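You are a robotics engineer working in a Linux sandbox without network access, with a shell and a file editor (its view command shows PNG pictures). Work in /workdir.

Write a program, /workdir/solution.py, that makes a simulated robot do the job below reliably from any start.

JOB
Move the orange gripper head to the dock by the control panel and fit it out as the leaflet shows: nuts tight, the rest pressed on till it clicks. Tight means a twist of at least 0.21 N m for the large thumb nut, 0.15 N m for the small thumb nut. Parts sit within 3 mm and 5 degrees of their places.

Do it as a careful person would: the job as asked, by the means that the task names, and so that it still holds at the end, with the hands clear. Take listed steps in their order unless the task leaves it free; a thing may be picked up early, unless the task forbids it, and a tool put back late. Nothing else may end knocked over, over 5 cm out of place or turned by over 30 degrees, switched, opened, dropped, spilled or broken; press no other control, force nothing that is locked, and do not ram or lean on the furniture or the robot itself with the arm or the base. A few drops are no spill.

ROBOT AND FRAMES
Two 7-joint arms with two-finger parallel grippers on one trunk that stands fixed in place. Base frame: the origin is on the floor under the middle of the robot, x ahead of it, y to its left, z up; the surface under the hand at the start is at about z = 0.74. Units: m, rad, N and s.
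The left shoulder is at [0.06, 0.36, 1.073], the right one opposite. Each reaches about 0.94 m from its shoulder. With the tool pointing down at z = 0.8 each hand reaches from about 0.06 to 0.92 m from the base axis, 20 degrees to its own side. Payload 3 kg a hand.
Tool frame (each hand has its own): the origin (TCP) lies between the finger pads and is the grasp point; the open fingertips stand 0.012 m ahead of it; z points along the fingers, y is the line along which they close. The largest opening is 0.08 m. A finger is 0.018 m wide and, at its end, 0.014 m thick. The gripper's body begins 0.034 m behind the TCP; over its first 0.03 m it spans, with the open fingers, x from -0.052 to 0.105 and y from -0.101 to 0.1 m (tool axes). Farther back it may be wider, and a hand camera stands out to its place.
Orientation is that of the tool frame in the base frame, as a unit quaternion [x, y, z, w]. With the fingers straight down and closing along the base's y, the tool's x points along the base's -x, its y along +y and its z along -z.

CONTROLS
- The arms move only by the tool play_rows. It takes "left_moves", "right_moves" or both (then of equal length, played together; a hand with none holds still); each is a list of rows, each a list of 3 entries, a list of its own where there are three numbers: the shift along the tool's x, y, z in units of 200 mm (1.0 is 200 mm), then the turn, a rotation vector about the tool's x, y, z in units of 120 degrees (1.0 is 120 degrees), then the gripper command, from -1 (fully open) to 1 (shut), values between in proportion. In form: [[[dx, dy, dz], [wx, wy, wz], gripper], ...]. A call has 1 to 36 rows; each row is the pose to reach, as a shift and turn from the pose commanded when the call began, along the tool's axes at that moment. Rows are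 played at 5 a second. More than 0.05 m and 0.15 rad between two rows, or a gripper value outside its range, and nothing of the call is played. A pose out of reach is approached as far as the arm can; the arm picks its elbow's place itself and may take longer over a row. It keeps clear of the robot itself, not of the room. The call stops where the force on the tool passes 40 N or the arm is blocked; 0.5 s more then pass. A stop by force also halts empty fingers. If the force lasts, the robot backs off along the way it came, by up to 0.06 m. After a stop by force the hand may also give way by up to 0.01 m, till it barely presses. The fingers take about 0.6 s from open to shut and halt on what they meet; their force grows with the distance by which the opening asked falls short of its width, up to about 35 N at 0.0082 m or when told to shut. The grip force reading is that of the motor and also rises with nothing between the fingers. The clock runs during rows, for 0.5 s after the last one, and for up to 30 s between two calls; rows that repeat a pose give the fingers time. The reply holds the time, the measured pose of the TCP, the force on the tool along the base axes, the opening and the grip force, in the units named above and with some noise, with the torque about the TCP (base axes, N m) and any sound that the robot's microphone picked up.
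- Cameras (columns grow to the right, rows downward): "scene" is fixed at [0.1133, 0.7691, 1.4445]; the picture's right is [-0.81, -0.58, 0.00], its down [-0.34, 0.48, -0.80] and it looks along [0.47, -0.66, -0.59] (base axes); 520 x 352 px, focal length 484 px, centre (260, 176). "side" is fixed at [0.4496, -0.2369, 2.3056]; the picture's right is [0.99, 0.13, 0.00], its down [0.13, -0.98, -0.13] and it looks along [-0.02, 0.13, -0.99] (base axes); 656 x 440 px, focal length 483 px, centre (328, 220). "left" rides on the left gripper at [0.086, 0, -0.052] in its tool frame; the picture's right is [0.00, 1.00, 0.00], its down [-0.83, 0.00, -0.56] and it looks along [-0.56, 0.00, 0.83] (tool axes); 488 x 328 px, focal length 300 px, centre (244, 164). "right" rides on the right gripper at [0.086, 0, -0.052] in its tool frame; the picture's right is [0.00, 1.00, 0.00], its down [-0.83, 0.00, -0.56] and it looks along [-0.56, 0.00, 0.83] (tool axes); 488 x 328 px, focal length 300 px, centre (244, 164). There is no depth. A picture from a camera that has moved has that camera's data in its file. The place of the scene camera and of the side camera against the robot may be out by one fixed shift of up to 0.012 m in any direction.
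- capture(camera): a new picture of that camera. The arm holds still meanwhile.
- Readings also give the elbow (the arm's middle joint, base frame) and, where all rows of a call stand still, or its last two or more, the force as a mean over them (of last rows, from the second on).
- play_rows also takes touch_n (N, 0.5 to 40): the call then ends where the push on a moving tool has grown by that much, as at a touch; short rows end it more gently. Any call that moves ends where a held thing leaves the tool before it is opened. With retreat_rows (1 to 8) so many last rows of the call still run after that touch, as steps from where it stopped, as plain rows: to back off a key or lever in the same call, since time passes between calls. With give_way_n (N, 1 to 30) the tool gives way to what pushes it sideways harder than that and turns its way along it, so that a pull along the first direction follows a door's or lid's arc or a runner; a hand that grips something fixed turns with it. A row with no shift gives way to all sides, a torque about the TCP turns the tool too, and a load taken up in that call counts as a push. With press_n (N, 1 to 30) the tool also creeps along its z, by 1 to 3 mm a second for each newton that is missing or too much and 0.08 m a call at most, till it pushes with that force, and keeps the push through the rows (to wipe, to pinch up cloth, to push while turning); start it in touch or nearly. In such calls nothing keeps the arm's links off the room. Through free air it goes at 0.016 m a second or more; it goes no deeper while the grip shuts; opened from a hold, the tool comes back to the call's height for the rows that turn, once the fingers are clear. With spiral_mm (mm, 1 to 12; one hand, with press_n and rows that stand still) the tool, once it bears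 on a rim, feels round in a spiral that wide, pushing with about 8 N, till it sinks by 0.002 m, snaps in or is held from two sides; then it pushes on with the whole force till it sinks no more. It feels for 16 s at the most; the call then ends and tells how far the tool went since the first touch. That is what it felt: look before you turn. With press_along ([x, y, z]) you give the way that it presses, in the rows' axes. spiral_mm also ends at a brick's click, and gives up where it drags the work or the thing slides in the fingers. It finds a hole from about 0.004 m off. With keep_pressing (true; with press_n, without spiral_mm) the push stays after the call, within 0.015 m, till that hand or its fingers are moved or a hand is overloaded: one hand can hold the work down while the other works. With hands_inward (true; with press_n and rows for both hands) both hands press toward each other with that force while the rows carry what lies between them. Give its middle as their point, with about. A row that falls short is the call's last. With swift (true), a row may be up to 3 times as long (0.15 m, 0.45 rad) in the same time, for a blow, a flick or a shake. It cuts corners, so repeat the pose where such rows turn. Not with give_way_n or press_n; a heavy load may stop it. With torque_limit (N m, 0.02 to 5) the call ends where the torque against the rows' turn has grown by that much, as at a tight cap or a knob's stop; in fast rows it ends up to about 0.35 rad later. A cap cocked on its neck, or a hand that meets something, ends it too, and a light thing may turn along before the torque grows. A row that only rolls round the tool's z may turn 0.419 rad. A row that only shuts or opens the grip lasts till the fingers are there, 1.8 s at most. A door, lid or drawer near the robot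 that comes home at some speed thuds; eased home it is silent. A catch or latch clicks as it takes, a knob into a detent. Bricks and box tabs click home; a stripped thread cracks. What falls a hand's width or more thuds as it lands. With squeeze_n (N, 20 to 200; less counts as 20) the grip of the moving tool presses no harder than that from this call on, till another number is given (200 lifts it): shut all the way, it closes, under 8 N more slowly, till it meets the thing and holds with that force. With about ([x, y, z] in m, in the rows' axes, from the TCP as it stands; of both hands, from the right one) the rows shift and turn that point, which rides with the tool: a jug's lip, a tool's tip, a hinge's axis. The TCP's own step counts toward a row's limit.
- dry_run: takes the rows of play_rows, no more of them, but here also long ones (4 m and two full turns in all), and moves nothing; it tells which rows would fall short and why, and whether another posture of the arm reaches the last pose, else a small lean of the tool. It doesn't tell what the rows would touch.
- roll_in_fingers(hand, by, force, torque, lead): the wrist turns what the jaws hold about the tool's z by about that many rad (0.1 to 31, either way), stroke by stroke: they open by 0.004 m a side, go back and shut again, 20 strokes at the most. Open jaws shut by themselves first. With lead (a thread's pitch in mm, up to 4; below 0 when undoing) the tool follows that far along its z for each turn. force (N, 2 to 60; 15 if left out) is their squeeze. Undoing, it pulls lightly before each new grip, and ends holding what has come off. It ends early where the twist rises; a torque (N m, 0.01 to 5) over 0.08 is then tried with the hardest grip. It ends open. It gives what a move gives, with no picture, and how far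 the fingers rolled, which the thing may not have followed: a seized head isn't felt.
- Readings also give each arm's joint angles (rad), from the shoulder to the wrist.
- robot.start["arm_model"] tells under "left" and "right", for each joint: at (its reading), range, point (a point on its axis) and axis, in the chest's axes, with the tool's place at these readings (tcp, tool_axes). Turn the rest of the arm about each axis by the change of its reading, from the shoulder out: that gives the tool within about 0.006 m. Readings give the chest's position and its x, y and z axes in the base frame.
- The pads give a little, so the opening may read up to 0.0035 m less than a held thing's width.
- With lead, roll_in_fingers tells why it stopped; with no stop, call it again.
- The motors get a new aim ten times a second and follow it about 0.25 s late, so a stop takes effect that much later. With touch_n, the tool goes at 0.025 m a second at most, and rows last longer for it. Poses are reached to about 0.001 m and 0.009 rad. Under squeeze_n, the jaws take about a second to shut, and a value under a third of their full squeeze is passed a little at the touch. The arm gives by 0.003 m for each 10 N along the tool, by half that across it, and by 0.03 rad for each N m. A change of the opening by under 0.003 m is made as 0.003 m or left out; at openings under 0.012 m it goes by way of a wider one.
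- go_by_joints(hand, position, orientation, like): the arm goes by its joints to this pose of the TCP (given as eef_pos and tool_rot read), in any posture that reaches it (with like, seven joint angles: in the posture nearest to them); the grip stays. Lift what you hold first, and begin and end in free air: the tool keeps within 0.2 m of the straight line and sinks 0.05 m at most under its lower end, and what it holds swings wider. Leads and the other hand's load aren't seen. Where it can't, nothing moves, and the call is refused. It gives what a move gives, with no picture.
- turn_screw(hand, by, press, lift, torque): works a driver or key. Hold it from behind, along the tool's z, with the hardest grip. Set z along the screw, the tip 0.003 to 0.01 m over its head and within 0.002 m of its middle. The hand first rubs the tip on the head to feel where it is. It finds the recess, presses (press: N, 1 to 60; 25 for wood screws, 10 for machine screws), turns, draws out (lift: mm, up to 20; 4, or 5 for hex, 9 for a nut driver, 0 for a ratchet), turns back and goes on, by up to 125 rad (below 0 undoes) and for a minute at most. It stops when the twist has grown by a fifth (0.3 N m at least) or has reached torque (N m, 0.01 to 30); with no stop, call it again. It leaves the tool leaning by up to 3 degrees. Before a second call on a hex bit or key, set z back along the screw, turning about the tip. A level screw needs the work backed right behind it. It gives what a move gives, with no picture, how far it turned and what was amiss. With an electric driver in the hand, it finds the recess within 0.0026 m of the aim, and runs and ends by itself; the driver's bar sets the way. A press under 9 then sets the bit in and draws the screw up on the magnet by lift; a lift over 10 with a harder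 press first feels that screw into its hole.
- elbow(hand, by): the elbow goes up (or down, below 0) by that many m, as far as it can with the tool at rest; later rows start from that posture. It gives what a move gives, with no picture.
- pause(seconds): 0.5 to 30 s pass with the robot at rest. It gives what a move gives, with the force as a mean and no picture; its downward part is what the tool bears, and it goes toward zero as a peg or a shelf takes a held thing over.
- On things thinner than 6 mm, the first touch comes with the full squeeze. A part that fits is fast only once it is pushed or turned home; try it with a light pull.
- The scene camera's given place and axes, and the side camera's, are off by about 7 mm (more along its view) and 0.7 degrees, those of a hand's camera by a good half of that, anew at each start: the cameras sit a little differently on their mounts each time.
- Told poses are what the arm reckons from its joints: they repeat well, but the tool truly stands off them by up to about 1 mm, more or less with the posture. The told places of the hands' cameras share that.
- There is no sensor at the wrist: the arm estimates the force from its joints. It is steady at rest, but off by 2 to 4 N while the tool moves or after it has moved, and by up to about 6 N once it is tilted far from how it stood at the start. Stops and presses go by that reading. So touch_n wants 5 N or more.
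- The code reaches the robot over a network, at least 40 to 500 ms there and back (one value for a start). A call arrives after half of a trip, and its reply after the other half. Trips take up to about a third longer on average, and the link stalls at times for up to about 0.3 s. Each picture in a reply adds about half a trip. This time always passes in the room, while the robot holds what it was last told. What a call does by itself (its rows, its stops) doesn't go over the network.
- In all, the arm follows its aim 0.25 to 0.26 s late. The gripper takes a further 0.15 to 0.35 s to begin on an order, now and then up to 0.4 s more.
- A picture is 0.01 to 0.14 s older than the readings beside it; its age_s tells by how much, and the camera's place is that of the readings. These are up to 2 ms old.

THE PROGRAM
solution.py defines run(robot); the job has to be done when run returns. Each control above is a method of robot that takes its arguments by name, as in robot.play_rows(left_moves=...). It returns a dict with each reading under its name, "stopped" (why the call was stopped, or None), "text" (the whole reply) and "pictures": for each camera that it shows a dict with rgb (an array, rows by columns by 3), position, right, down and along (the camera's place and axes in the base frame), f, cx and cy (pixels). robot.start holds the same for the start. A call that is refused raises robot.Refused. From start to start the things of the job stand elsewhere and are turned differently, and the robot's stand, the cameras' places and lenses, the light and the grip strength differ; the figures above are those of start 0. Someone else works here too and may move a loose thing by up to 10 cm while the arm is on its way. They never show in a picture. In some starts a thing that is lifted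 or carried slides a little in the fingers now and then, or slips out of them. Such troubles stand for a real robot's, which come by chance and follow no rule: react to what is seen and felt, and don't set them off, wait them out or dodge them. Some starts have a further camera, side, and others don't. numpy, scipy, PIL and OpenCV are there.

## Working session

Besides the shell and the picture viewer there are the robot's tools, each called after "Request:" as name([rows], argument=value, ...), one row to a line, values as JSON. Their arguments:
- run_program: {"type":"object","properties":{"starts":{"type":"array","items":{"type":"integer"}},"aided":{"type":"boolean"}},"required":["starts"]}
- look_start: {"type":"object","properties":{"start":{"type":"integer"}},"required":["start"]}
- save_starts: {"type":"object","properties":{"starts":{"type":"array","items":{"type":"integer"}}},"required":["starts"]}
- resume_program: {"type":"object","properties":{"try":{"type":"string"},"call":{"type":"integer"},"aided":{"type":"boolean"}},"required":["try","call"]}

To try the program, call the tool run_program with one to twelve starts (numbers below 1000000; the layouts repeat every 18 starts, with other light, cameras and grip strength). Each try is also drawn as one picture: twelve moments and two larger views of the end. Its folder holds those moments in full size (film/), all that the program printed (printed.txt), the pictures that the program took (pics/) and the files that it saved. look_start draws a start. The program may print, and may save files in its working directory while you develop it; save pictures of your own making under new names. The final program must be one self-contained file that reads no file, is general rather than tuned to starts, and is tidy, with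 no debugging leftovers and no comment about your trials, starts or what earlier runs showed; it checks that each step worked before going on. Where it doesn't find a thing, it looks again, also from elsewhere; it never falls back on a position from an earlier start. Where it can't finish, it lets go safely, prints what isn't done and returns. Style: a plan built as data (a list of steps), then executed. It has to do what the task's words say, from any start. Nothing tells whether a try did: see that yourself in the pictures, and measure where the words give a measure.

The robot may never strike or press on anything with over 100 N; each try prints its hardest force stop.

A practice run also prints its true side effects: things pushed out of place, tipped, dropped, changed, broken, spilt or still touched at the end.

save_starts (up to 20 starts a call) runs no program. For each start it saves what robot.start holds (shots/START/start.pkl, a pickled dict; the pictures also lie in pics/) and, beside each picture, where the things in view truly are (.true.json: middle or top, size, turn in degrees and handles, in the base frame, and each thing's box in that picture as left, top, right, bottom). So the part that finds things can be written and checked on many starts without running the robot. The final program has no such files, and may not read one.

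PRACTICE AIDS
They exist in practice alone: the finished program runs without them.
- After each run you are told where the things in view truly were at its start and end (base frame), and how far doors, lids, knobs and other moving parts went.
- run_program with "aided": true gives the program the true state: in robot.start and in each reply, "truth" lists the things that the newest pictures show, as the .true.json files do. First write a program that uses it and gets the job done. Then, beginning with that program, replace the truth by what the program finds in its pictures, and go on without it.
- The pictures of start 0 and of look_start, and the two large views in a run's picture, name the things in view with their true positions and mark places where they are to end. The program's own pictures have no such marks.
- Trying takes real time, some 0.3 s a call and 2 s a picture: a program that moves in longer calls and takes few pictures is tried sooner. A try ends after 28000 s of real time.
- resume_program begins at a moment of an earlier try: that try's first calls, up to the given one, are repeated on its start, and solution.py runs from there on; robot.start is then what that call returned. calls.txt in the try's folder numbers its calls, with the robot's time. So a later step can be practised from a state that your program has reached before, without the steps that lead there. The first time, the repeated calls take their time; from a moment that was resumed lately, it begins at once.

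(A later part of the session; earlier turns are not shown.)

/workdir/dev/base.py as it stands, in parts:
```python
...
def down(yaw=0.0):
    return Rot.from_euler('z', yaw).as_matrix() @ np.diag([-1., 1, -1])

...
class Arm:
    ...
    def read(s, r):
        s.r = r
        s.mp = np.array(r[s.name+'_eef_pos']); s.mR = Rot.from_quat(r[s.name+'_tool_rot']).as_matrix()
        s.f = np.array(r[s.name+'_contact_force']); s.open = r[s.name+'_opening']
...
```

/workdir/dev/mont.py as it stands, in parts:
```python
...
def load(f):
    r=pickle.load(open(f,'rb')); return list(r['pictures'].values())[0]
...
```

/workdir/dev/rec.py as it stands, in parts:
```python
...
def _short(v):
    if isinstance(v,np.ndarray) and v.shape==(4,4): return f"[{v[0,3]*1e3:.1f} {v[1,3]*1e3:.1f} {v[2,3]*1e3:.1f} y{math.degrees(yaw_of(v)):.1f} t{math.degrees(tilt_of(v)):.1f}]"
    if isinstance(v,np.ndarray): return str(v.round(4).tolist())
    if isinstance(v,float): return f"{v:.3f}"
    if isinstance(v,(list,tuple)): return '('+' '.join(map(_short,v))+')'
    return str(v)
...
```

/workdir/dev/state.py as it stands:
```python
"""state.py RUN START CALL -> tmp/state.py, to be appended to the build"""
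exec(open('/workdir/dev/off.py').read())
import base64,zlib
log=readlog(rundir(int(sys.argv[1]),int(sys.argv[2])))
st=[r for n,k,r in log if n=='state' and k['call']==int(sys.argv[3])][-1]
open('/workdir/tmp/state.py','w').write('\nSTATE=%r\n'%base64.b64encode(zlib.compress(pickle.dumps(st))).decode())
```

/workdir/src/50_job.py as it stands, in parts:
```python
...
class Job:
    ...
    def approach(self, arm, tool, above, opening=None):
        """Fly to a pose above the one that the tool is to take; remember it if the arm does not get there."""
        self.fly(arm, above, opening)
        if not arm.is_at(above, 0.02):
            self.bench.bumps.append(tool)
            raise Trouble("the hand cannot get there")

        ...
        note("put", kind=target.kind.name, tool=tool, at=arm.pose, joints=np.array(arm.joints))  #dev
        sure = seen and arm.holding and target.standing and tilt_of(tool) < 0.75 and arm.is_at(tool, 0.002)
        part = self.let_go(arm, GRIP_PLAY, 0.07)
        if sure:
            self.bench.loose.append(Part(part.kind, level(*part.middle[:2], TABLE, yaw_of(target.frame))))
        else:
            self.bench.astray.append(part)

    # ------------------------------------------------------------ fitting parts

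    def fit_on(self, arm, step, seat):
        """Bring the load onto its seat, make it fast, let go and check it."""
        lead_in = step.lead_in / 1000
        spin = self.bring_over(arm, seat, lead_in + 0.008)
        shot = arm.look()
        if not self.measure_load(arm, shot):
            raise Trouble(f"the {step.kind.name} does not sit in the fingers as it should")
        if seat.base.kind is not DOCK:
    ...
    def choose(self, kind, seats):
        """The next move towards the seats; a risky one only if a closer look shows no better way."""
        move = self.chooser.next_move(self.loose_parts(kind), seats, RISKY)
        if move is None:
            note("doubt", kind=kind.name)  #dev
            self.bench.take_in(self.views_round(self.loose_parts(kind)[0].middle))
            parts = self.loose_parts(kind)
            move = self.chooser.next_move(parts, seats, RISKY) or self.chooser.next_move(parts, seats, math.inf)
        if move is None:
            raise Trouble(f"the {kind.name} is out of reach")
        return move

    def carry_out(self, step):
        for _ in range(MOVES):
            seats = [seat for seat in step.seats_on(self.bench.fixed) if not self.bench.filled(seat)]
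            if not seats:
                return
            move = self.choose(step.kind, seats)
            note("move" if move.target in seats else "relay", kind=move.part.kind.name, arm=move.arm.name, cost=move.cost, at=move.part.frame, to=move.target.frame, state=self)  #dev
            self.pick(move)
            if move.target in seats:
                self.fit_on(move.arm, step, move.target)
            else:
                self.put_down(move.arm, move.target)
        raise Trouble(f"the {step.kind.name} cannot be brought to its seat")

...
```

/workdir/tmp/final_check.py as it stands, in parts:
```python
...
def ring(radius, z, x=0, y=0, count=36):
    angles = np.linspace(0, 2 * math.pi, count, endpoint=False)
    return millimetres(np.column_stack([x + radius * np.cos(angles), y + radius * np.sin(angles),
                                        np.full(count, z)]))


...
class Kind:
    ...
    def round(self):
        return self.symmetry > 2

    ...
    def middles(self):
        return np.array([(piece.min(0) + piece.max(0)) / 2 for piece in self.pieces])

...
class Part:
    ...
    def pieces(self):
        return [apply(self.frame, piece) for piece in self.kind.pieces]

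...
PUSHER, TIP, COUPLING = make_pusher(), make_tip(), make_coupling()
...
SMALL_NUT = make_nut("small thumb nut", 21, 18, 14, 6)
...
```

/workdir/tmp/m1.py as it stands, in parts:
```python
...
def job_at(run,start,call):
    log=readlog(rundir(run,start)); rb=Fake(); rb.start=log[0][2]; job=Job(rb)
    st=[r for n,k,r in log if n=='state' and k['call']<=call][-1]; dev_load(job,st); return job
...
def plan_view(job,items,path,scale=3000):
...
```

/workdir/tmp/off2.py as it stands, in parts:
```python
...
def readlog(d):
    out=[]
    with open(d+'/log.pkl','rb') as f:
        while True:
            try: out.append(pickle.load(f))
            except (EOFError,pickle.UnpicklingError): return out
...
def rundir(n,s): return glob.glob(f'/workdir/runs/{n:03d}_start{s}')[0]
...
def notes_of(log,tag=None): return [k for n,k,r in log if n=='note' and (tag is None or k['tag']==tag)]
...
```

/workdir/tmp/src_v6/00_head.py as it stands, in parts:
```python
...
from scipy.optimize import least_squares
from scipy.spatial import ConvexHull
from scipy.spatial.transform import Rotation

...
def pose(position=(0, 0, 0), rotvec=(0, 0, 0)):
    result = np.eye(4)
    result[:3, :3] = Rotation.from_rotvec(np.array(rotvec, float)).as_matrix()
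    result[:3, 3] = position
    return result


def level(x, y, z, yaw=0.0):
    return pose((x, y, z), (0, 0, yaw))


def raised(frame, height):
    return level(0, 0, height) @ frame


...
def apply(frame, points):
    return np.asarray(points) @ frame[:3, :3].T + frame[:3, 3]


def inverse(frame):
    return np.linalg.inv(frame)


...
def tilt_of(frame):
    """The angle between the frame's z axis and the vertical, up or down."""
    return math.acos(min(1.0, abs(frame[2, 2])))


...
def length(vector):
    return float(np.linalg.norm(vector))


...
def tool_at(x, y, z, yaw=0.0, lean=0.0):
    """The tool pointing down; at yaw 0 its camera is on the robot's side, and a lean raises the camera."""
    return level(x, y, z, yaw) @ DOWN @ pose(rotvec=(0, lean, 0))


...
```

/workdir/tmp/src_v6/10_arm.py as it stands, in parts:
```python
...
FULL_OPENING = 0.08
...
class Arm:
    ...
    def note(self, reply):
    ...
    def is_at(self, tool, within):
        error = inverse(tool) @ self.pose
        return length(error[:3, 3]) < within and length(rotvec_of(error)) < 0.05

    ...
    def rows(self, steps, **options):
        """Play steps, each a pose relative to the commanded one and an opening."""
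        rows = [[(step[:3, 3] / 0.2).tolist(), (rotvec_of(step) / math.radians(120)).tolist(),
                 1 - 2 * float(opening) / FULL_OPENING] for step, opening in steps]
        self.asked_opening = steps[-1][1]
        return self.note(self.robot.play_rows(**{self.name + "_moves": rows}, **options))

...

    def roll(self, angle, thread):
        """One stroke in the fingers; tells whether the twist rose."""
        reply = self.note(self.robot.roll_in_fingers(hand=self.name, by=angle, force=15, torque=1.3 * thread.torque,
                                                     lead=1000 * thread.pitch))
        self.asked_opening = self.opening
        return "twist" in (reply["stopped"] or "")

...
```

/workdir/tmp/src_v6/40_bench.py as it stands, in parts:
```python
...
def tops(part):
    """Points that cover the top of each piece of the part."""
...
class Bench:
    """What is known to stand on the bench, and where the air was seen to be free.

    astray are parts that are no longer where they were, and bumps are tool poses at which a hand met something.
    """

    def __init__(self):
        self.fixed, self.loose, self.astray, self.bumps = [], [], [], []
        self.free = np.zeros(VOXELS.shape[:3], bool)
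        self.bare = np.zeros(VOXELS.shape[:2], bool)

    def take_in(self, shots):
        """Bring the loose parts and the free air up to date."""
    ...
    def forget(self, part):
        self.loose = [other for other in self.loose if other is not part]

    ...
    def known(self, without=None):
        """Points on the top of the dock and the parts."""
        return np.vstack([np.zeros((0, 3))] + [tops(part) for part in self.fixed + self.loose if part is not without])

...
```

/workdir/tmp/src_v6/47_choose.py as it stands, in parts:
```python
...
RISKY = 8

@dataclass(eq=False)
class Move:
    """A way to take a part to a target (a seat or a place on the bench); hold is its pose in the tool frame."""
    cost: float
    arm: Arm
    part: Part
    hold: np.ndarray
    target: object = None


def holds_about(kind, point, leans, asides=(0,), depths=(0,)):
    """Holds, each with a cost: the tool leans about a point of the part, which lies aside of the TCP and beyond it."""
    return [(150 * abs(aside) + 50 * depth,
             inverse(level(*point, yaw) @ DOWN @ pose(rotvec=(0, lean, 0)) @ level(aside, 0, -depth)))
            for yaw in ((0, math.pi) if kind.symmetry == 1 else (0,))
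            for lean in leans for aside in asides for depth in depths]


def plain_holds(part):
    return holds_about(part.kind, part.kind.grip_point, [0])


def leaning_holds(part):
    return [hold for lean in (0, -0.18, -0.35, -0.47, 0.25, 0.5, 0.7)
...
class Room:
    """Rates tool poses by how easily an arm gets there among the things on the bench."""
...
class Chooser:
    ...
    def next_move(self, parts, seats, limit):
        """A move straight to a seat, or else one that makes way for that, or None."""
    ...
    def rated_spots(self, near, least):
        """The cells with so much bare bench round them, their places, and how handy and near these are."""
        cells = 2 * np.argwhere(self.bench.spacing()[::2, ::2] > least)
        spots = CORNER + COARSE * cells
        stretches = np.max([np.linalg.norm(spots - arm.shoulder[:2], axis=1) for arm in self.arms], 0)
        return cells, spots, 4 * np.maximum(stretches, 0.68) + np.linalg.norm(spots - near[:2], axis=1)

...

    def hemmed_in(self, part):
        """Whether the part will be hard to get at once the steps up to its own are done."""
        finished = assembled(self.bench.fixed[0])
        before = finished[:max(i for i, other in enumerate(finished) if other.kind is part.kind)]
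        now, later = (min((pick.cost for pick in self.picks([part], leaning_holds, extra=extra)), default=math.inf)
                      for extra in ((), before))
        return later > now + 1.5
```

```bash
cd /workdir && python3 - <<'EOF'
def sub(p,old,new):
    s=open(p).read(); assert s.count(old)==1,(p,old); open(p,'w').write(s.replace(old,new))
sub('src/00_head.py','from scipy.spatial import ConvexHull\n','from scipy.spatial import ConvexHull, KDTree\n')
sub('src/10_arm.py','''    def roll(self, angle, thread):
''','''    def drag(self, shift):
        """Move by a shift along the base's axes, pressing lightly down."""
        axes = self.pose[:3, :3]
        steps = [(pose(part * shift @ axes), self.asked_opening) for part in np.linspace(-0.2, 1, 24).clip(0)]
        self.rows(steps, press_n=6, press_along=(-axes[2]).tolist())

    def roll(self, angle, thread):
''')
sub('src/40_bench.py','''    astray are parts that are no longer where they were, and bumps are tool poses at which a hand met something.
''','''    astray are parts that are no longer where they were, bumps are tool poses at which a hand met something,
    and aims are points that parts were to be dragged to.
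''')
sub('src/40_bench.py','''        self.fixed, self.loose, self.astray, self.bumps = [], [], [], []
''','''        self.fixed, self.loose, self.astray, self.bumps, self.aims = [], [], [], [], []
''')
sub('src/47_choose.py','''def holds_about(kind, point''','''@dataclass(eq=False)
class Drag:
    """A way to draw a part along by a shift, with a fingertip that the tool's pose sets on it."""
    cost: float
    arm: Arm
    part: Part
    tool: np.ndarray
    shift: np.ndarray = None


def fingertip_poses(part):
    """Tool poses that set one finger of the open hand on top of the part."""
    kind, poses = part.kind, []
    for along in np.ptp(kind.pieces[0][:, 2]) * np.array([0, -0.3, 0.3]):
        x, y, z = apply(part.frame, kind.middles[0] + (0, 0, along))
        z = min(z + kind.width / 2 / max(0.01, math.sin(tilt_of(part.frame))), part.pieces[0][:, 2].max())
        poses += [tool_at(x, y, z, yaw, lean) @ level(0.007 * np.sign(lean), aside, -0.012)
                  for yaw in np.arange(0, 2 * math.pi, math.pi / 12) for lean in (0, -0.25, -0.45, 0.3, 0.6)
                  for aside in (-0.047, 0.047)]
    return poses


def holds_about(kind, point''')
sub('src/47_choose.py','''    def hemmed_in(self, part):
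''','''    def drags(self, part):
        """The ways to draw a part that cannot be gripped towards the open bench, where nothing blocks it."""
        room, spots = Room(self.bench, part), self.rated_spots(part.middle, 0.05)[1]
        walls, plan = KDTree(room.known[room.known[:, 2] > part.bottom + 0.003, :2]), tops(part)[:, :2]
        starts = sorted((Drag(room.cost(arm, tool, FULL_OPENING, part.middle), arm, part, tool)
                         for tool in fingertip_poses(part) for arm in self.arms), key=lambda drag: drag.cost)
        for shift in ring(30, 0, count=16):
            aim = part.middle + shift
            blocked = np.mean([walls.query(plan + share * shift[:2])[0] < 0.003 for share in (0.3, 0.6, 1)])
            repeats = sum(length(aim - other) < 0.02 for other in self.bench.aims)
            toll = 100 * np.linalg.norm(spots - aim[:2], axis=1).min(initial=1) + 30 * blocked + 3 * repeats
            for drag in starts[:60]:
                cost = max(drag.cost, room.cost(drag.arm, raised(pose(shift) @ drag.tool, -0.004), FULL_OPENING, aim))
                if cost < RISKY:
                    yield replace(drag, cost=0.5 * cost + toll, shift=shift)

    def hemmed_in(self, part):
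''')
sub('src/50_job.py','''    # ------------------------------------------------------------ fitting parts
''','''    def drag_out(self, drag):
        """Set a fingertip on the part and draw it along, after which it has to be looked at."""
        arm, part = drag.arm, drag.part
        self.approach(arm, drag.tool, raised(drag.tool, 0.03), FULL_OPENING)
        arm.move(raised(drag.tool, -0.004), 0.004, touch_n=6)
        note("touched", tool=drag.tool, at=arm.pose)  #dev
        if arm.is_at(drag.tool, 0.013):
            arm.drag(drag.shift)
            self.bench.aims.append(part.middle + drag.shift)
        else:
            self.bench.bumps.append(drag.tool)
        note("dragged", at=arm.pose)  #dev
        arm.move(raised(arm.pose, 0.03), 0.01)
        self.bench.forget(part)
        self.bench.astray.append(part)

    # ------------------------------------------------------------ fitting parts
''')
sub('src/50_job.py','''        """The next move towards the seats; a risky one only if a closer look shows no better way."""
''','''        """The next move towards the seats; a risky one or a drag only if a closer look shows no better way."""
''')
sub('src/50_job.py','''            move = self.chooser.next_move(parts, seats, RISKY) or self.chooser.next_move(parts, seats, math.inf)
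''','''            drags = (drag for part in parts for drag in self.chooser.drags(part))
            move = (self.chooser.next_move(parts, seats, RISKY) or self.chooser.next_move(parts, seats, 2 * RISKY)
                    or min(drags, key=lambda drag: drag.cost, default=None)
                    or self.chooser.next_move(parts, seats, math.inf))
''')
sub('src/50_job.py','''            move = self.choose(step.kind, seats)
''','''            move = self.choose(step.kind, seats)
            if isinstance(move, Drag):
                note("drag", kind=move.part.kind.name, arm=move.arm.name, cost=move.cost, at=move.part.frame, tool=move.tool, shift=move.shift, state=self)  #dev
                self.drag_out(move)
                continue
''')
EOF
grep -h -E "^[0-9]+ t=[0-9]+ (move|relay)" runs/02[0-4]_*/notes.txt | grep -o "cost=[0-9.]*" | cut -c6- | sort -n | tail -12 | tr '\n' ' '; grep -c doubt runs/02[0-4]_*/notes.txt | grep -v ":0"
cat > tmp/m6.py <<'EOF'
exec(open('/workdir/tmp/m1.py').read())
job=job_at(24,302,674); job.bench.loose=[]
realf=notes_of(readlog(rundir(24,302)),'examined')[-1]['seen']
kind={'tip':TIP,'cpl':COUPLING,'nut':SMALL_NUT,'push':PUSHER}[sys.argv[1]]
job.bench.fixed=[p for p in job.bench.fixed if not(kind is SMALL_NUT and p.kind in(PUSHER,TIP)) and not(kind is PUSHER and p.kind in (PUSHER,TIP))]
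res=pickle.load(open(f'/workdir/tmp/m2_{sys.argv[1]}.pkl','rb'))
fs=[f for f,a,b in res if min(a,b)>=19]
if kind is TIP: fs=[realf]+fs
out=[]; dock=job.bench.fixed[0].frame; arrows=[]
for f in fs:
    p=Part(kind,f); job.bench.loose=[p]; t=time.time()
    d=min(job.chooser.drags(p),key=lambda d:d.cost,default=None)
    print((apply(inverse(dock),p.middle)*1000).round(),d and (round(d.cost,1),d.arm.name,_short(d.tool),(d.shift*1000).round()),round(time.time()-t),flush=True)
    out.append((p,(0,160,0) if d else (0,0,255)))
    if d: arrows.append((p.middle,p.middle+d.shift))
job.bench.loose=[]
im=plan_view(job,out,'')
uv=lambda p:tuple(np.round((apply(inverse(dock),p)[:2]*(1,-1)+(0.17,0.17))*3000).astype(int).tolist())
for a,b in arrows: cv2.arrowedLine(im,uv(a),uv(b),(255,0,0),2)
cv2.imwrite(f'/workdir/tmp/m2_{sys.argv[1]}.png',im)
EOF
(timeout 570 python3 tmp/m6.py tip >tmp/o1.txt & timeout 570 python3 tmp/m6.py nut > tmp/o2.txt; wait); cat tmp/o1.txt; echo; cat tmp/o2.txt; python3 -c "
import cv2,numpy as np
cv2.imwrite('tmp/a.png',cv2.resize(np.hstack([cv2.imread('tmp/m2_tip.png'),cv2.imread('tmp/m2_nut.png')]),None,fx=0.7,fy=0.7,interpolation=cv2.INTER_AREA))"
```

```text
21.931 21.985 22.024 22.030 22.030 22.051 22.099 22.424 22.595 25.213 25.681 25.761 runs/020_start103/notes.txt:1
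runs/020_start90/notes.txt:4
runs/021_start108/notes.txt:1
runs/022_start211/notes.txt:1
runs/023_start301/notes.txt:1
runs/023_start306/notes.txt:1
runs/024_start302/notes.txt:9
runs/024_start409/notes.txt:1
[  28. -102.   -4.] (np.float64(5.6), 'right', '[584.6 -93.2 785.4 y150.0 t25.8]', array([ 11., -28.,   0.])) 13
[ -21. -104.  -12.] (np.float64(7.3), 'right', '[587.6 -105.2 767.6 y45.0 t0.0]', array([-21., -21.,   0.])) 10
[206. 168. -12.] None 7
[121.   3. -12.] (np.float64(15.2), 'left', '[705.5 95.8 767.6 y-15.0 t0.0]', array([ 0., 30.,  0.])) 12
[120. -59. -12.] (np.float64(7.2), 'right', '[709.1 -60.8 767.6 y-0.0 t0.0]', array([ -0., -30.,   0.])) 11
[138. -21. -12.] (np.float64(12.6), 'right', '[708.6 -25.9 769.1 y165.0 t17.2]', array([ -0., -30.,   0.])) 10
[127. -31. -12.] (np.float64(10.6), 'right', '[707.0 -37.3 767.6 y-0.0 t0.0]', array([ -0., -30.,   0.])) 10
[ 59. -23.   8.] (np.float64(13.4), 'right', '[627.4 -27.8 789.4 y-15.0 t34.4]', array([ 11., -28.,   0.])) 11
[126. -24. -12.] (np.float64(11.4), 'right', '[707.9 -27.9 767.6 y15.0 t0.0]', array([ -0., -30.,   0.])) 9
[-66. -24.   8.] (np.float64(8.7), 'right', '[503.9 -29.7 787.6 y-0.0 t0.0]', array([-21., -21.,   0.])) 4
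[  37. -102.  -12.] (np.float64(4.1), 'right', '[599.4 -110.4 767.6 y150.0 t0.0]', array([ -0., -30.,   0.])) 10
[ 59. -24.   8.] (np.float64(13.2), 'right', '[627.6 -28.8 789.4 y-15.0 t34.4]', array([ 11., -28.,   0.])) 10
[-70.  25.   8.] (np.float64(8.5), 'right', '[476.9 103.6 787.6 y30.0 t0.0]', array([-28.,  11.,   0.])) 5
[ 68. -24.   8.] (np.float64(13.1), 'right', '[626.4 -28.6 789.4 y-15.0 t34.4]', array([ -0., -30.,   0.])) 10
[58. 31.  8.] (np.float64(11.7), 'left', '[643.9 119.0 788.9 y180.0 t14.3]', array([ 0., 30.,  0.])) 10
[ -9.  93. -12.] None 7
[111. -63. -12.] (np.float64(7.3), 'right', '[667.0 -62.4 767.6 y150.0 t0.0]', array([ -0., -30.,   0.])) 11
[-39.  46.   8.] (np.float64(12.1), 'right', '[550.9 142.1 789.4 y-15.0 t25.8]', array([-11.,  28.,   0.])) 7
[153.  45. -12.] None 7
[-65. -30.   8.] (np.float64(8.4), 'left', '[518.5 -36.1 788.9 y-0.0 t14.3]', array([-21., -21.,   0.])) 5
[-36. -60.   8.] (np.float64(8.4), 'left', '[496.4 -30.0 789.4 y-90.0 t34.4]', array([-11., -28.,   0.])) 6
[-24.  93. -12.] (np.float64(9.6), 'right', '[546.6 181.5 769.4 y-0.0 t25.8]', array([-11.,  28.,   0.])) 8
[110.   1. -12.] (np.float64(19.1), 'left', '[708.0 95.3 767.6 y-15.0 t0.0]', array([ 0., 30.,  0.])) 10
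[36. 75.  8.] (np.float64(7.8), 'left', '[569.9 147.6 789.4 y-120.0 t25.8]', array([ 0., 30.,  0.])) 9
[ 44. -52.   8.] (np.float64(9.2), 'right', '[604.8 -59.9 789.4 y150.0 t25.8]', array([ 11., -28.,   0.])) 10

[207. 166. -10.] None 7
[26. 79. 10.] (np.float64(8.9), 'left', '[560.7 133.4 794.4 y-105.0 t25.8]', array([11., 28.,  0.])) 9
[ 61. -26.  10.] (np.float64(11.0), 'right', '[638.7 -32.4 793.9 y180.0 t14.3]', array([ 11., -28.,   0.])) 13
[124. -24. -10.] (np.float64(10.9), 'right', '[678.2 -23.5 772.6 y150.0 t0.0]', array([-11., -28.,   0.])) 12
[126.   1. -10.] (np.float64(13.6), 'right', '[710.8 -4.3 774.1 y180.0 t17.2]', array([ -0., -30.,   0.])) 11
[151.  43. -10.] (np.float64(11.8), 'left', '[730.7 136.9 772.6 y-0.0 t0.0]', array([-11.,  28.,   0.])) 9
[-62. -29.  10.] (np.float64(8.8), 'left', '[517.1 -31.2 793.9 y-0.0 t14.3]', array([-21., -21.,   0.])) 5
[-26.  96. -10.] (np.float64(6.1), 'left', '[596.9 148.0 774.4 y-75.0 t25.8]', array([ 0., 30.,  0.])) 8
[-55. -26.  10.] (np.float64(9.7), 'left', '[523.0 -34.2 793.9 y-0.0 t14.3]', array([-21., -21.,   0.])) 5
```

View /workdir/tmp/a.png

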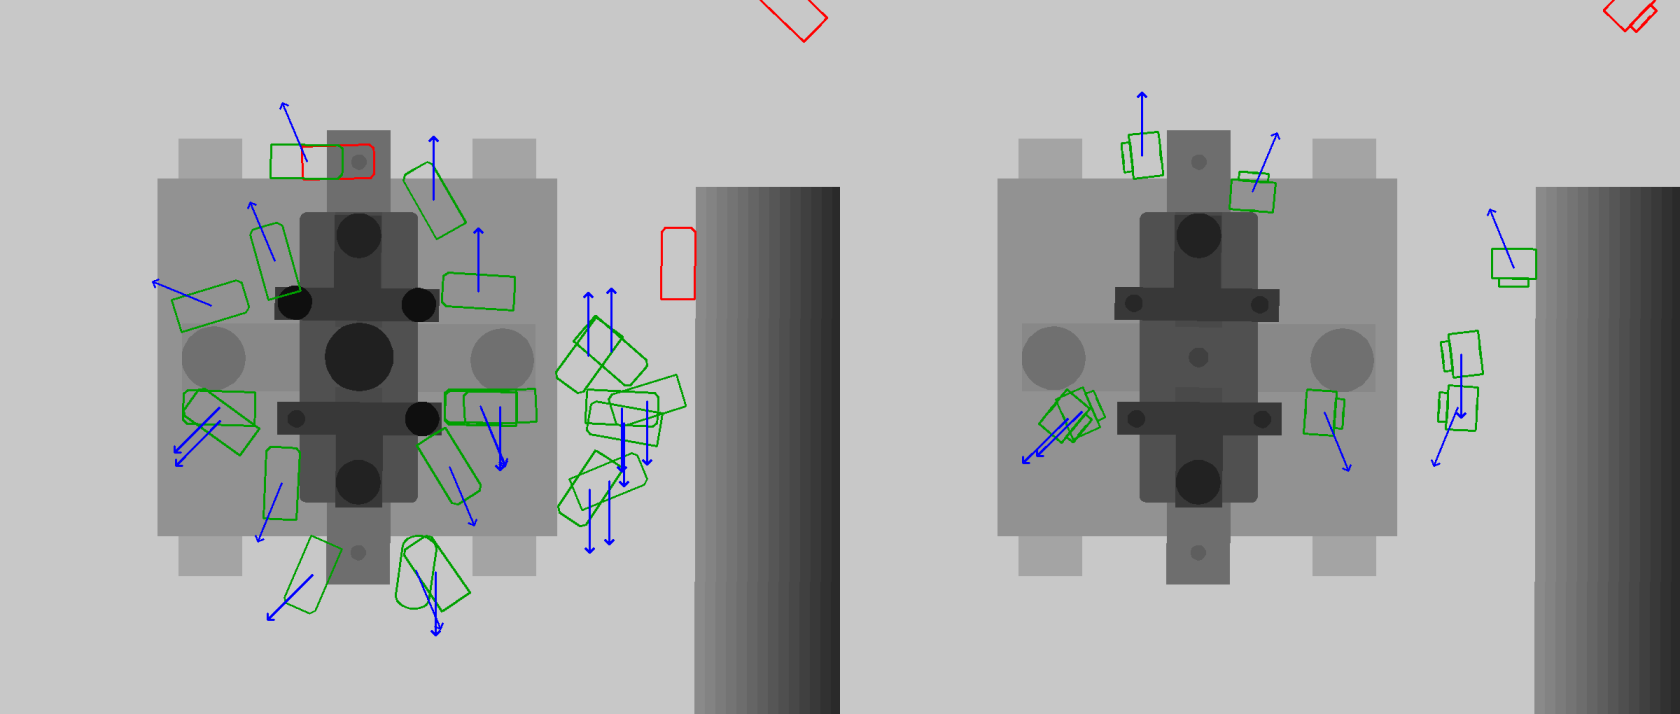

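```bash
cd /workdir; ls src dev; wc -l src/*; cat dev/b.sh; cat tmp/state.py | head -50
```

```text
dev:
b.sh
base.py
calls.py
ctx.sh
drops.py
e1.py
e2.py
e3.py
e4.py
e5.py
e6.py
e7.py
e8.py
fast.py
final.py
geo.py
mont.py
off.py
pic.py
rec.py
state.py
x.py

src:
00_head.py
05_shapes.py
10_arm.py
20_vision.py
30_find.py
35_fallen.py
40_bench.py
45_plan.py
47_choose.py
50_job.py
    94 src/00_head.py
   231 src/05_shapes.py
   199 src/10_arm.py
   238 src/20_vision.py
   125 src/30_find.py
   158 src/35_fallen.py
   172 src/40_bench.py
    58 src/45_plan.py
   296 src/47_choose.py
   563 src/50_job.py
  2134 total
#!/bin/bash
cd /workdir; cat src/*.py dev/rec.py "$@" > solution.py; python3 -m py_compile solution.py && echo built

STATE='eJztXQ18FMXZ38sluROROwFpWiJ3KC2ob0FFAWvMRlFRqGCx0trWQgKBIAFCCBUqkOUzqNGAnJZaFUsBsVi/FUVkFxCxr2isYt+qKBeCDQolG0JhIZvbd752d/Zub+8u5GPBfX5t5OZmZ//7zMzzf+aZZ+e49Ee3HGGQzAv1q0zPL506M3R3qF+/yh7TZk0tmdN/7PjppYX9p84qLpucX1qaPydU2XlsaeH46dNmlpXOGl8WWhmqzEA1Q5WeaRNwlZWhEcyS0FBXQagiNDrUb4RrRPqI9KWhoszKjAllc0oK4UVpE4eE7l+Gv3dXunJCI0eOHK4AQX9GMGWhgvuHcn33MSUXKfXsAe+7F1Rdu5C/+P1PDg1fVsG+4Nlzx9DZM/jPJ/ZJ73n3QvbKi6eueRDUS79uifuFdb/jl2XsvHnJF1fz8y5Zuf5H0yr4n3Zjb+55/r3sTHb8/DtBvRV/7Lplfdo8lrEUkQ0BGEUZRV74PEWd1Kdxgw8+8ARX6U9Q1M0Mf+eGex7LESKfvd1j+Ko82NYwdt2CzD5fDug5sizUL7ZhrKau4MEz/rPmxw0A6G+mrQo/9MTt7JJLL2q8d8NUdt7661+q5Afz+ze+fO2ODbfzT5z7+nURUO/hjB+//MStw9nij7NK9y4Yw188MrR22/qpfHDSoeoZRcP5zXd+HILtXbV5Zc0v1s84jQe/EDzWhNJz3jw24NG3u370GHmsV39fM+z57veBxyqszJg4eXbhBDiKKtMnTB8/JWT1oHX/8+hJBQA7/psPTu3v24e96MDBA76wmDuiQD7nhw/vZy/c23XUR3378L6eO47Bejf9e/uvj77Ym79676yD3+++jp0xfPgVa74Wt9aJfXp8+WJvdt2tnZpgvT2937r+6MiDST3oMFbEHytCleeBoV1WOr04WJI/rbDYEvqGVXU/OAFuVfXGxvMPfTGJvePn7C8HDm7I/aZzbvk7075hnw55vv7mi0n80ldG94D1Bt4ne98b2pvfmftP//hLF/KH7lrBXfJUw1a/sG9uvxt6s/8ecBOCXnD9rzaM3liXJPT6/psC71w1GkBPL4OTzwrxW50eq5TBHeZ9f+gHVW/czU/a6fW8fLQht+Lc4YuvXlnDrux24JZH3ribfTX/pQpY75WPZGbJp735QWnBH824659s3xN9/jLtxYatW7K6737on73Z/esbT0HExTtv2vr7pBHX7sqesSu7FCDuNr00f9qkwuCk0sklJYWlwaLC/AmWD8B9m/eCXDiOvWPvb3c3KfW82vTYnQ+57ly5Xy1n1Xrq9w/0nbOqR9d1cQCKLR4tvuL8UoC/rGjW1ILgtFllluCL924pdl80lp3w8NK+QLv8vd0z/vDrqwfwj4xdv23t3WF2y/FNg6DWpw26pJYB9S7esOCqZ2/9OveSu2Y1f7lvLTvmgZGf8GMObPXsfPzRZnBdzy7bRKj9t7436NSXVSmDL/qZFdjn1yoTMrwT2D/8ZOzmkwDsxHfO6/Gb416+9sO19Wt2HGBf3PwpLGf3fZu9Ox3UO1o7fufCB6XcKT+ffPzPv1jLLnnsPO66YmnrlFPDvsqIePmLVuQqEOyFX9fV5q9IXdNd1DEycTIYMaXWo6TbHeNeu2cZu+r5jMZ7qFHy2C82+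m4GNoWUs2o99fv3pxw556uC12KwRaBJB/W/WTqsz+Ybvk1Z0eOswDJ7Pnnb3X0G7/v4rp3/ATdRm7lkyMOHm0L7WVLOq/XI11zaBds/rCuZpX2OBrHitSt7VgxNGWylb+bU/OLiJId0vPm4+cTQebeE4s/H3PTbw4GCN+POx58s673hl6+lrunpVmCfrd3/41v/UsKeuqP/E0cA2A0L5uR87R/IX/nCznc+XbGf3fLDZ549DMDO/53EfrGmhH3yguM3/u2zMWz2P/L+MfPVR/iv/rw++7k9Y/g9vyq96uvpA/nKvX32NYP6bx7Oeeu+1MFWdp1TWFw8/V7ANKVlwZJZM4sSDOvSg2sOjSqfwM5p+uL/JID/QXb70FWrb+GvuX1U3nOP7mfff1m8C07Jy7o1PLMN1Pvbgo0nbyu+kve6pwRf7beOvWGg+/inD17J1go7nnnuj7fw/5h29R1wWE++IOfWl7qmjt9fUJw/fgqZkMGyySWW6Ef98a+fPdJ/Jfunga+mL4/U830zxp43/N/n8j/cNv/pPvNr2XlNdU1VkXr26f/1citBvY8Kpg5+9fF+/LVPbn2g3+EX2Z5/uvTEuW/1Y5+5bU9dt/M68Zd9u+u/EP1XN11z7NctGCpLrcDeNGn0rsFrVrCzN4cOvgfABpc2TOhSMIj/YMzBRz5/vIa9rfH1jL8DsCvES9+9BtQbfdeDj/b/QQ/+nLf9oeNXvsTefc/+nees/R47OeNn0r9uGcS/MXfXVxDsik9zunZ9pZXB/s2TU/pQ9j38POm9Mf+FrJ3lq5ta2INP+3zt9796oJbt1PfkT0E5X+vvu3sRqJcdWP+jDfddxjb+65UjN1+3jP0sd1n1faWXsTMe3zgx75EebHaf645CsOfvuXNIxqaUwQIHsHj69JmFyAE8v6B4VmEwf3JpcPz0WSXFYKhYDpLlMra0376wp7GHv/fW6Vf//b7DG57MHTwy4/XGd79kxSmDttX6e+d2P4brvT/gwCbhqY1bXRX9Pz/k2cxfUdswB9Tf2ryp4A1QnrtWxPW2n5O1knk+OQelyF2ZOXN8PmB2sE5Bfv4Qaz9/qPe5t69dvXPMETa0FNQC3fWU1TMeJmxy595TW5Z+8s11c6duWbt5RGlu36LyCX+YUcN+77c9ldKPv3m7jOji/M+WnL+gz1NbZzzx/oztf/o7v3TzhetA/a2Bfgthee5YUu/9DTd+6E32GdcXPTvUu39kn2GvV/9HhV1YmT6xtLAwtoNu2/QkXvHMuoJes801W7PdsOlJawCOOOKII4444ogjjjjiiCOOOOKII4444ogjjjjiiCOOOOKII2emuDmmhOnCuDjmciaTYQTGz7gZZhz8SmCytH870uaSDnOkgMbDTIRhBbfEzGd8gktkchkPx0hMAH5TzvjCLplhOc84tXvyGG9HIz8zBSoODHs/k8YwYaYz4xKYIYyPYUSmF1T1XMbHgU5gGZ/kUjhW8kQYJS8guRWmPAyKQB+FYZEAipq5ctEH/s0FnnaLsNs40G1zYbeFmWw8hUDzDBP8jnUVpxqQzpR9MRZ5GKwjDhR1wV2gFgnMbNAdeAIIeAIQW3UYzA+PjHWvMPPH+WSXArtDhl2Aemic74DWaVyvIGgLTSbYnaitXrh5dEcaREk0iOiiLFwU/4GSKQp2XJeAsV6Cx6euVTzWrYs4PLChCk1qAa2KjMIERKh7AXRHE6d2h+iO4CLQHSLuNNEtQ0OWIggZg5ir9WMY1xKTQG9VFAZdmxmTntqe4oXjK5eoMAyVw/lEaGAEj3T6RYJhdpDukHBRRJ1DepHcJiCSLQrj8cWhmZbWcV0CjQIHh1wYKgcYd5ciAGuiMEo4ILsVrt2KIrAo4laEcim2VlidVno/oqLU78gY7oja4lSa4zxhbDGhje5IAuOgQRbhMAHPGGYVjxJW5ICySBHLIz5lmyJZF4XNimSfskAR2UjshaBIUKSA4jbUMhahtkTllHUtY5E51CQuRAMA2lUJOIjAFoYxgdmCToBLKnoUDj5QrRIpV6qUBiXCKrsUSVECSiMsqlZOUkW1ioQ1IVNFcvSFVkWypsIdZrXQHZut29oBdC+3GAS8MExcDGAnJOz42YJOwpAfJTiRgekQIfpmxUL2KU2402rUEY06TSlX6q0uowQ0b+haoJwGWHQiyesjEESjqlUxdRCwt+GYiMBRGAb2K2IrOgnSdCLBZ4wkVE49njAV1CCvtu5Ho6DmSddW4+FbhxWdnDTpWjXMtGRBkDEhKhIchTalE7SkVulESqgcHqhQUiLYdKQ6yKOUA9uSk+8OJPW6Vgl3pAbiBLwjZj770okAh4lOJ2AUWgkY0atVm1ODLXmqWkXCA+VE8IRJcEeTC2WVTnROSxoEZfjsSCedI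Z3g1QmXHJ0oOp3I0H7pljx12ac6D2jCpHgh0WoUpyUj9qcTBi5ihdTpBJqOCPFgWkYnCvbllBTphNIq4rTIWUonXMp0gkyHhH3M1Ohkn6rV5pbaL02rEcgKqTpulOGzL52g1Uk4AZ3A2YG+IXQiYzpBPpNuyevjjlWkewV3R32ssdIutJgwsB+NWkVLpBo8awkIcD2afPFB2JxOqGCX5epEX1GU6y4sMh0S7CFkyXnKqzWR1XgZqKizw0RfCm4L1TIRYjFPalolS6QKdV2bGIR2IaETwcZ0knh1QrxH4OcMUD6jTAdUdKRa2akpZ7W5QpFbcFIzVjFfa/bLZA4RIQ44AjEK657QCVn0f6AR/mqqrWgQNWoMxs50IsbQCa0cbbpLOIIUZuXByl6KTt5UGng05NDSLRJ9odaWOnyRvkyk3KKHSFu1FIhhyiqNTqqUa5RaVibWd4caCNKdBxpEBeoOOwe7ZsPVSXSwS3sgWbMm1Wh8yTC+KgaUgTqdRCYhh1Jx46WbyYWkCPmrTZrva5SYiEg5JjBjW1Wq7ysAEJGLVTo5AnuIhJVRONI0VEfakiFUwRAdtiWdGIJd8aN3UBMyfCAU9sth6yp0CyDB4Zs47FeNHSTa3sc3VicM3UGMFVm7w5C+8mfQQwDEcowLhuEBCLJqilB+oTFyCtDD7hCpPR1b00nUA/n0lWEEa0KEDwTDfpFxSmXghBafCGNLbn7hDspf3YVJh/i+zdqqfHVUhxCLqdovVo/noLa0vYDdgSY87tF2Ssz2gMkDiXi6k+1NsrvFeWxGJ0yyeyfwsWVoOnZjd+VdX9MC5FBiw2d6YVQMhgrDKxrDmC7BI1SQN2LwmSLYfiFW4MqPqeMeKFoybJTEeyCDs4U2jWV70QmnBbukJHaROEgneDcwmS0jxWdmv+jZodv7aA/ZZA2jsQLxv5AZCuNtREHdpURFsvUD0fuPtqaTMCHp+GLYO0F2QvVEk9s7IVoluteiKxYrimghbhRxMVoAgoryY360F52g/Bx9Kx7zY11irZrtnfBJaZTwtibNWqQmnoccLcSr1YJdOoiTSYGgo/yYh2y8OkH8KMZd86nC00u3FuydIN7W5IQFnViKptUW7p3sUA2fTVcnKDER8+OOuIENIsZwUQv2Toyrk31xFywJpDX2TqD/ZcPViboVz0H/PjGdaFqlg12p70gR86ht4aa+SxkxBrsSzjQ6AGqgE7sFu1Q6ESCuJOnEGCdPgd1p5WjRqJPR68cYMUZXiFTrnBYFQrOFJsEII3qb0okAQaDViRSfTtRwkbGI7P1WRRNrbNgvRpoM+krA7g1UGJ7043+p/bRFFIh98D/GTKVdUYvF5ig6sWuwS907MacTbXOWVluTGutANsc4fJUkZhqdJdZoPdNo80iar9CXgTq7H4fN7Iq71CWrkx3KySg6seHqRN+KN6cTOmal94q296sTKw+Vqyk6gVd7Ql3OJ/ajKTOEmn9PkbRlIGT3yC5lN1R0AAYKAvS6Nmb9iEJii8obbU8naZIlndAxq2rKiSVaJcRaDz9VUdYkAcNoYzUhu9P5mKJynIp2orjJi0pjIDJTqSgHk8Fjligck2GcoSxiG21NJ2pmVyydEFagLIA8QHlI098+1eY0wzkxWNmPnxEN3xrTcW8kaZOZZhodbtDHRNMixQ+0iqKdEU8krHwYkGqVLuU19fKFcEPFLHGfFBnS6NMVT6BOW50ItqOTkrh0gkNPMhUuAhagr1JJdEUFqI4o0mpFsxMiVKGsxIjuDZHmjezepDlIRqG4Y7f60hcwQ28EahfJQ8oXVYnXRDw8uLXhfQX0Mp4IFQ1f2dPfzxPJCyud53t8u2xLJ0I8OiGh82OKRMX4xNXKQINWkaL/ogbrBayvSMCwUFdUpetmSFt46uyuEb5RtDFxYoESRHHfiBiodkvh8i6+cI3cheXqxF6y4fUkPchr8WZQ5xyfp0JQ332wEZ3omV0GOtGzUqA1EdSQK97KIlo9odeKVCHjLmuBWTXLwmiG6ilni1VnGqlFB4yNElZJei9+nWuLu1aYm+NbtE3MyXXvEnIk9z7qfascqFVRfeHOBz2YHO3NSI4pydPervOHO2f73FXCvfAdFjvRCWdOJ03a9hOwTCo/urStLJT3ONaQu6LGV/G22E4lYpoGQe9IleOlG6wVteFl2MPXo+l5vUR3NTNb9PlcYREMck4M+7KZRtM3G+O9oAhHIXoZGb4a68/L9vpcPmHAGUEn1aqzBe0XokyNWEnKYUTW1goGDwbFMXGWxWpqg5BXpxUdoCK6P2R4hyU6M0LzmbYyM8Ndcl2LwpfnZrrDQk6WeweTY9Q9egcZvY+s655DRWbih//LBubMBwyX/elEW25Be8/BObSAlfoqi2GnQUeX9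9U2yLNZvs4QX12g1MBa6ZDw6RRgetyT1Zy2DDR5h8UYEQE+U1qEGSV4JZePC0rpPo6T/L6FjJTnW8YsILqPL5Zf+uHlWcBeBexOJ9DeSyQCDrmDwRuqWkJIfY0ks108NYIsBfhaPe2NJEPjrq1S096M24jkXRESoGrWloFibPoPvhC6UefCN4jdcGlr+JOT3BNaF+WBOTYE9YrHxnSCjDvxfaG+Il5lW0C+WHkHsvsKoHu2olaQSwJL3TXCXMmnp71p2WuAdNRk+9hIoExlkqDFNf2+Qmy2DHJhhXQZOFSM4Q+X1AMmNeDHgV7JtTWdSDgNAukL9lDzULz/CNg9J+J5IXxM7PWEu4Er8/uWuhqFXMmjrt21FZisda1JKpGo7s6r6+3xaujJNAfpsgr4enhPNFPoP0mKH//HOO5jO2oc6Ixc29BJVLALcS3xc0Q1ehfBimaFWil7rruCG1fSealred6grMxdzCdAq1pCiKil42lFJopGc8hPhT/y1ZytmBwkKSKD1RxclXeWXVVCUE5Hk6Tlz2siwB9gIIvMtgedXE6OotHpBHJthCxFODW+CnuoWsxS3AHm+qPebJeLC/oBdy7P65qVNorpGXY3a4mJx2APLacCs6bJXsex00zed5fi1CKv5SEXgxsoZbLcDsnPLoznRrVc9F6xAZ3EBrtgmo1+GADJvAl3k9NYYVjYOxe6BOMoXyYPDKpRDPAkm42vmuspO6aKxmE/NRqFnAcpOsCuZtWRw3Lqw1mRNF9Yc3RbX3CvdDSduGPpBGqVRO9EolVg13yiC4YlXNuZrDwXNYhcsIdyoH8vUhlUpxKdIqDtIqlHsUhxj0WIaOfncDMltOZrO3HBXrEBnRhWJziEGCEnCXFk9wHYtfkwWDQ7epJAccGVcw7070Vqj0LftoijaJKUoB7FQqaVTO2KkAtF3GnQxRDwypBrM3Wk4V6x1+oEajVMnQdD4kzvuKDfrk6SaMsBPtcwc4PsYo9ososUJzuS7CKJ9Hw0zVUUcKcJOe1Cv6hXbLU6gVSuxraRvoj/9bQHhpQy43KrGzaCorAN0cfNxEsKJW/gkJO96H40ZrlGsA8gMKJ6QFcb2680O61OSFAJhbvDWF/adl0241oIPX0v1kc6bUDATDvMBBa7RW6+37fd1Wzc5zNuu9K61+kkenOWrgVfDJFhgF0wHI7GxXmiVtJKWzafQAx0QpwttPvAYX2p/lf0JFEjTJnaIXfqgWZ+z1HjKU6mikZFGp3Q0yqmlgBmrRgVHPTjEyPbTmxDJ8TZYjzwOE2gL1HfPVUPfaQknfjRAk56oc+9o4+vszxUizaP8c/ZMgsOtpk7jMU2dMIga4JYAdGJoG9mG2xVEH7isvzAuKtHQAY9ixmR6+V3b2fK86h1h2B5xhnaRaJTF0xqkdSFA2pwsM3ppKOFohNy+F5QpRORvPuA/a8gdRExHSXUDh6hXzRhTmltidRCPeZgOlLExRYZa2l7TWgLFx/SaRl8P9Ml5ghIwgpDiBnSTkxco16Bj2nmuvhd+5mcPLypF3QvVoty8zwHcVuqLYzfHQJ2h01OhTR2Gjm3U8C7unjfKlbMys5I0emE5HXAiKu6VUofxVyCqqPtus7Go2LJhqqAJ8wpzY+W4p7ImXqRCEEwujvcscuHNhadTsLY2RLINjV4bGAntGScXgKofD3U/WJmCJfpZ+Di0e0FRd6gK525nPP4maNMIA93LX0QaULdJ6iFlpQCzgiyx+ZGG4tKJ1rmDb2ZnYOLSH6O12zLGwn2vzj3RziLR6bOhRVP/4xZJpMURe+VnzW2KkpUOtGynjRJh+ebo1OTSboUItbFMN3AmISwmMnigDX5vda1Wo7bfPKW0Wkd+YtewDAe+Svis9LzOkppbSwqneDcqE7RX9Opalzs1bBX0oLwkHRSK0ylHJIi0yzEFIogLm8elb6oLecRhLw2VU+HCEedMx+O+VZ3dHuR5RmxGHlqhOVGxsu5lkPC5wyHpGsXnk53aF0bZNLH4SKjO8y1n6LaT9KMi4y8qK/pZMKYVRrsFVeQuYronjGcWa9dODc2T9QkdTR+EcKFRDT8REdHR9PbTryGzMEYoX8mIcvsej26Qls5+vcVxJZ3BypCU5SIqP44gA02Z9tOgoafqIgRY7onLch0Pc10xxfSP7AR83MXhpTplH9fQTDgkgzu8Nm5nKd/7yQ2oBeVahstaA3TxUA6Zj8i0uLuCGPu4KhbClSSdrzl/BkuaVp3mA45Y+azzqjECUa6H0JxR9AsZTqFnxoxzYbPNGIinvvZ6w7Tac4mYlyHGAX1YyZj4A5Dujq18DR97SDZopipEMa1Sjr8F3zaShIYZG8cRQc1dtd+SC5erRS6w/R9hbxYVMRV7OjkEtuJ38Ad8SWZn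7yyKjKXy9UA6NnpDrdE0oxUbiUpdYfJz42ZC/JNvgO7WymI0aRZik748V+bsiqyBHG2usMtkeS6A0mKv7wXQ2BWkn6WusNtLCrhc2qAyuzFNoui5Jp3JBWhvbTkuiNFadPclbNaiO4dsZFosX1H7CKOgXHEEUcYJlQWKqhML8gvLQwVZRR5RzBLQkWdKkKjQ/1GuEZMGPHXpaEiX2VawRWh+5fhUnfRtpEjRw6Hx2qgPyMY0ML9NxTd0NFP4ogjjjjiiCOOOOKII4448p0Ql8uFD1HBgTYXLDAKqadd0D6gOkIcpA5SB6mD1B5I47VvO6Rxb+Ag1dpPpabhBtFX2gNpMjdra6RJPo+dkDKUmxXThF2QUt6g2kSyWJN6mlZEmkQriW/VYqTYeU4BadS92hOpyf2S1mriGq2H1GWFNKHGEiJN4mmTRhqfTVoBqVmbp4M0HtDEt2lfpClQZcxK1LZIzZFYWMvWRtpinNY6TaqN00Jq8c2ZijSh3W9rpPHljERK/BV7Io3BadIK/hL9P3Er7YGUiYc0xVbaA2nrttLKSKPvkhJltDPS1hAHqYPUQdoqoOyFNIn7dRTS1G/4XUGaCHbcFqya1wNYhjueHtIkVGeKOcXbtgnS0457xN6O3LK1kMb53ur2Kd6yFZBafR+3jdTvmTLOMxmpdVShdZBamwsHacvue8bo9DuONKnub8F9U5cUkZqC6iCkiYKfZm20B9DUkZpF0OyBNJkaDlIzHFH/NKlBB3U6GmkcJ1eHFw9q67iuySGlP5jXiNpbi6rRDkDPVqSMKdAOQxrXoFIfomu0PU6zGWWJ1BSqLXXa0UiNoGIxxurdZWyjPZBGJb9YiaFOByBtBTljgDriiCOOOOJICwWeWTGr//8DzCTTHw=='
```

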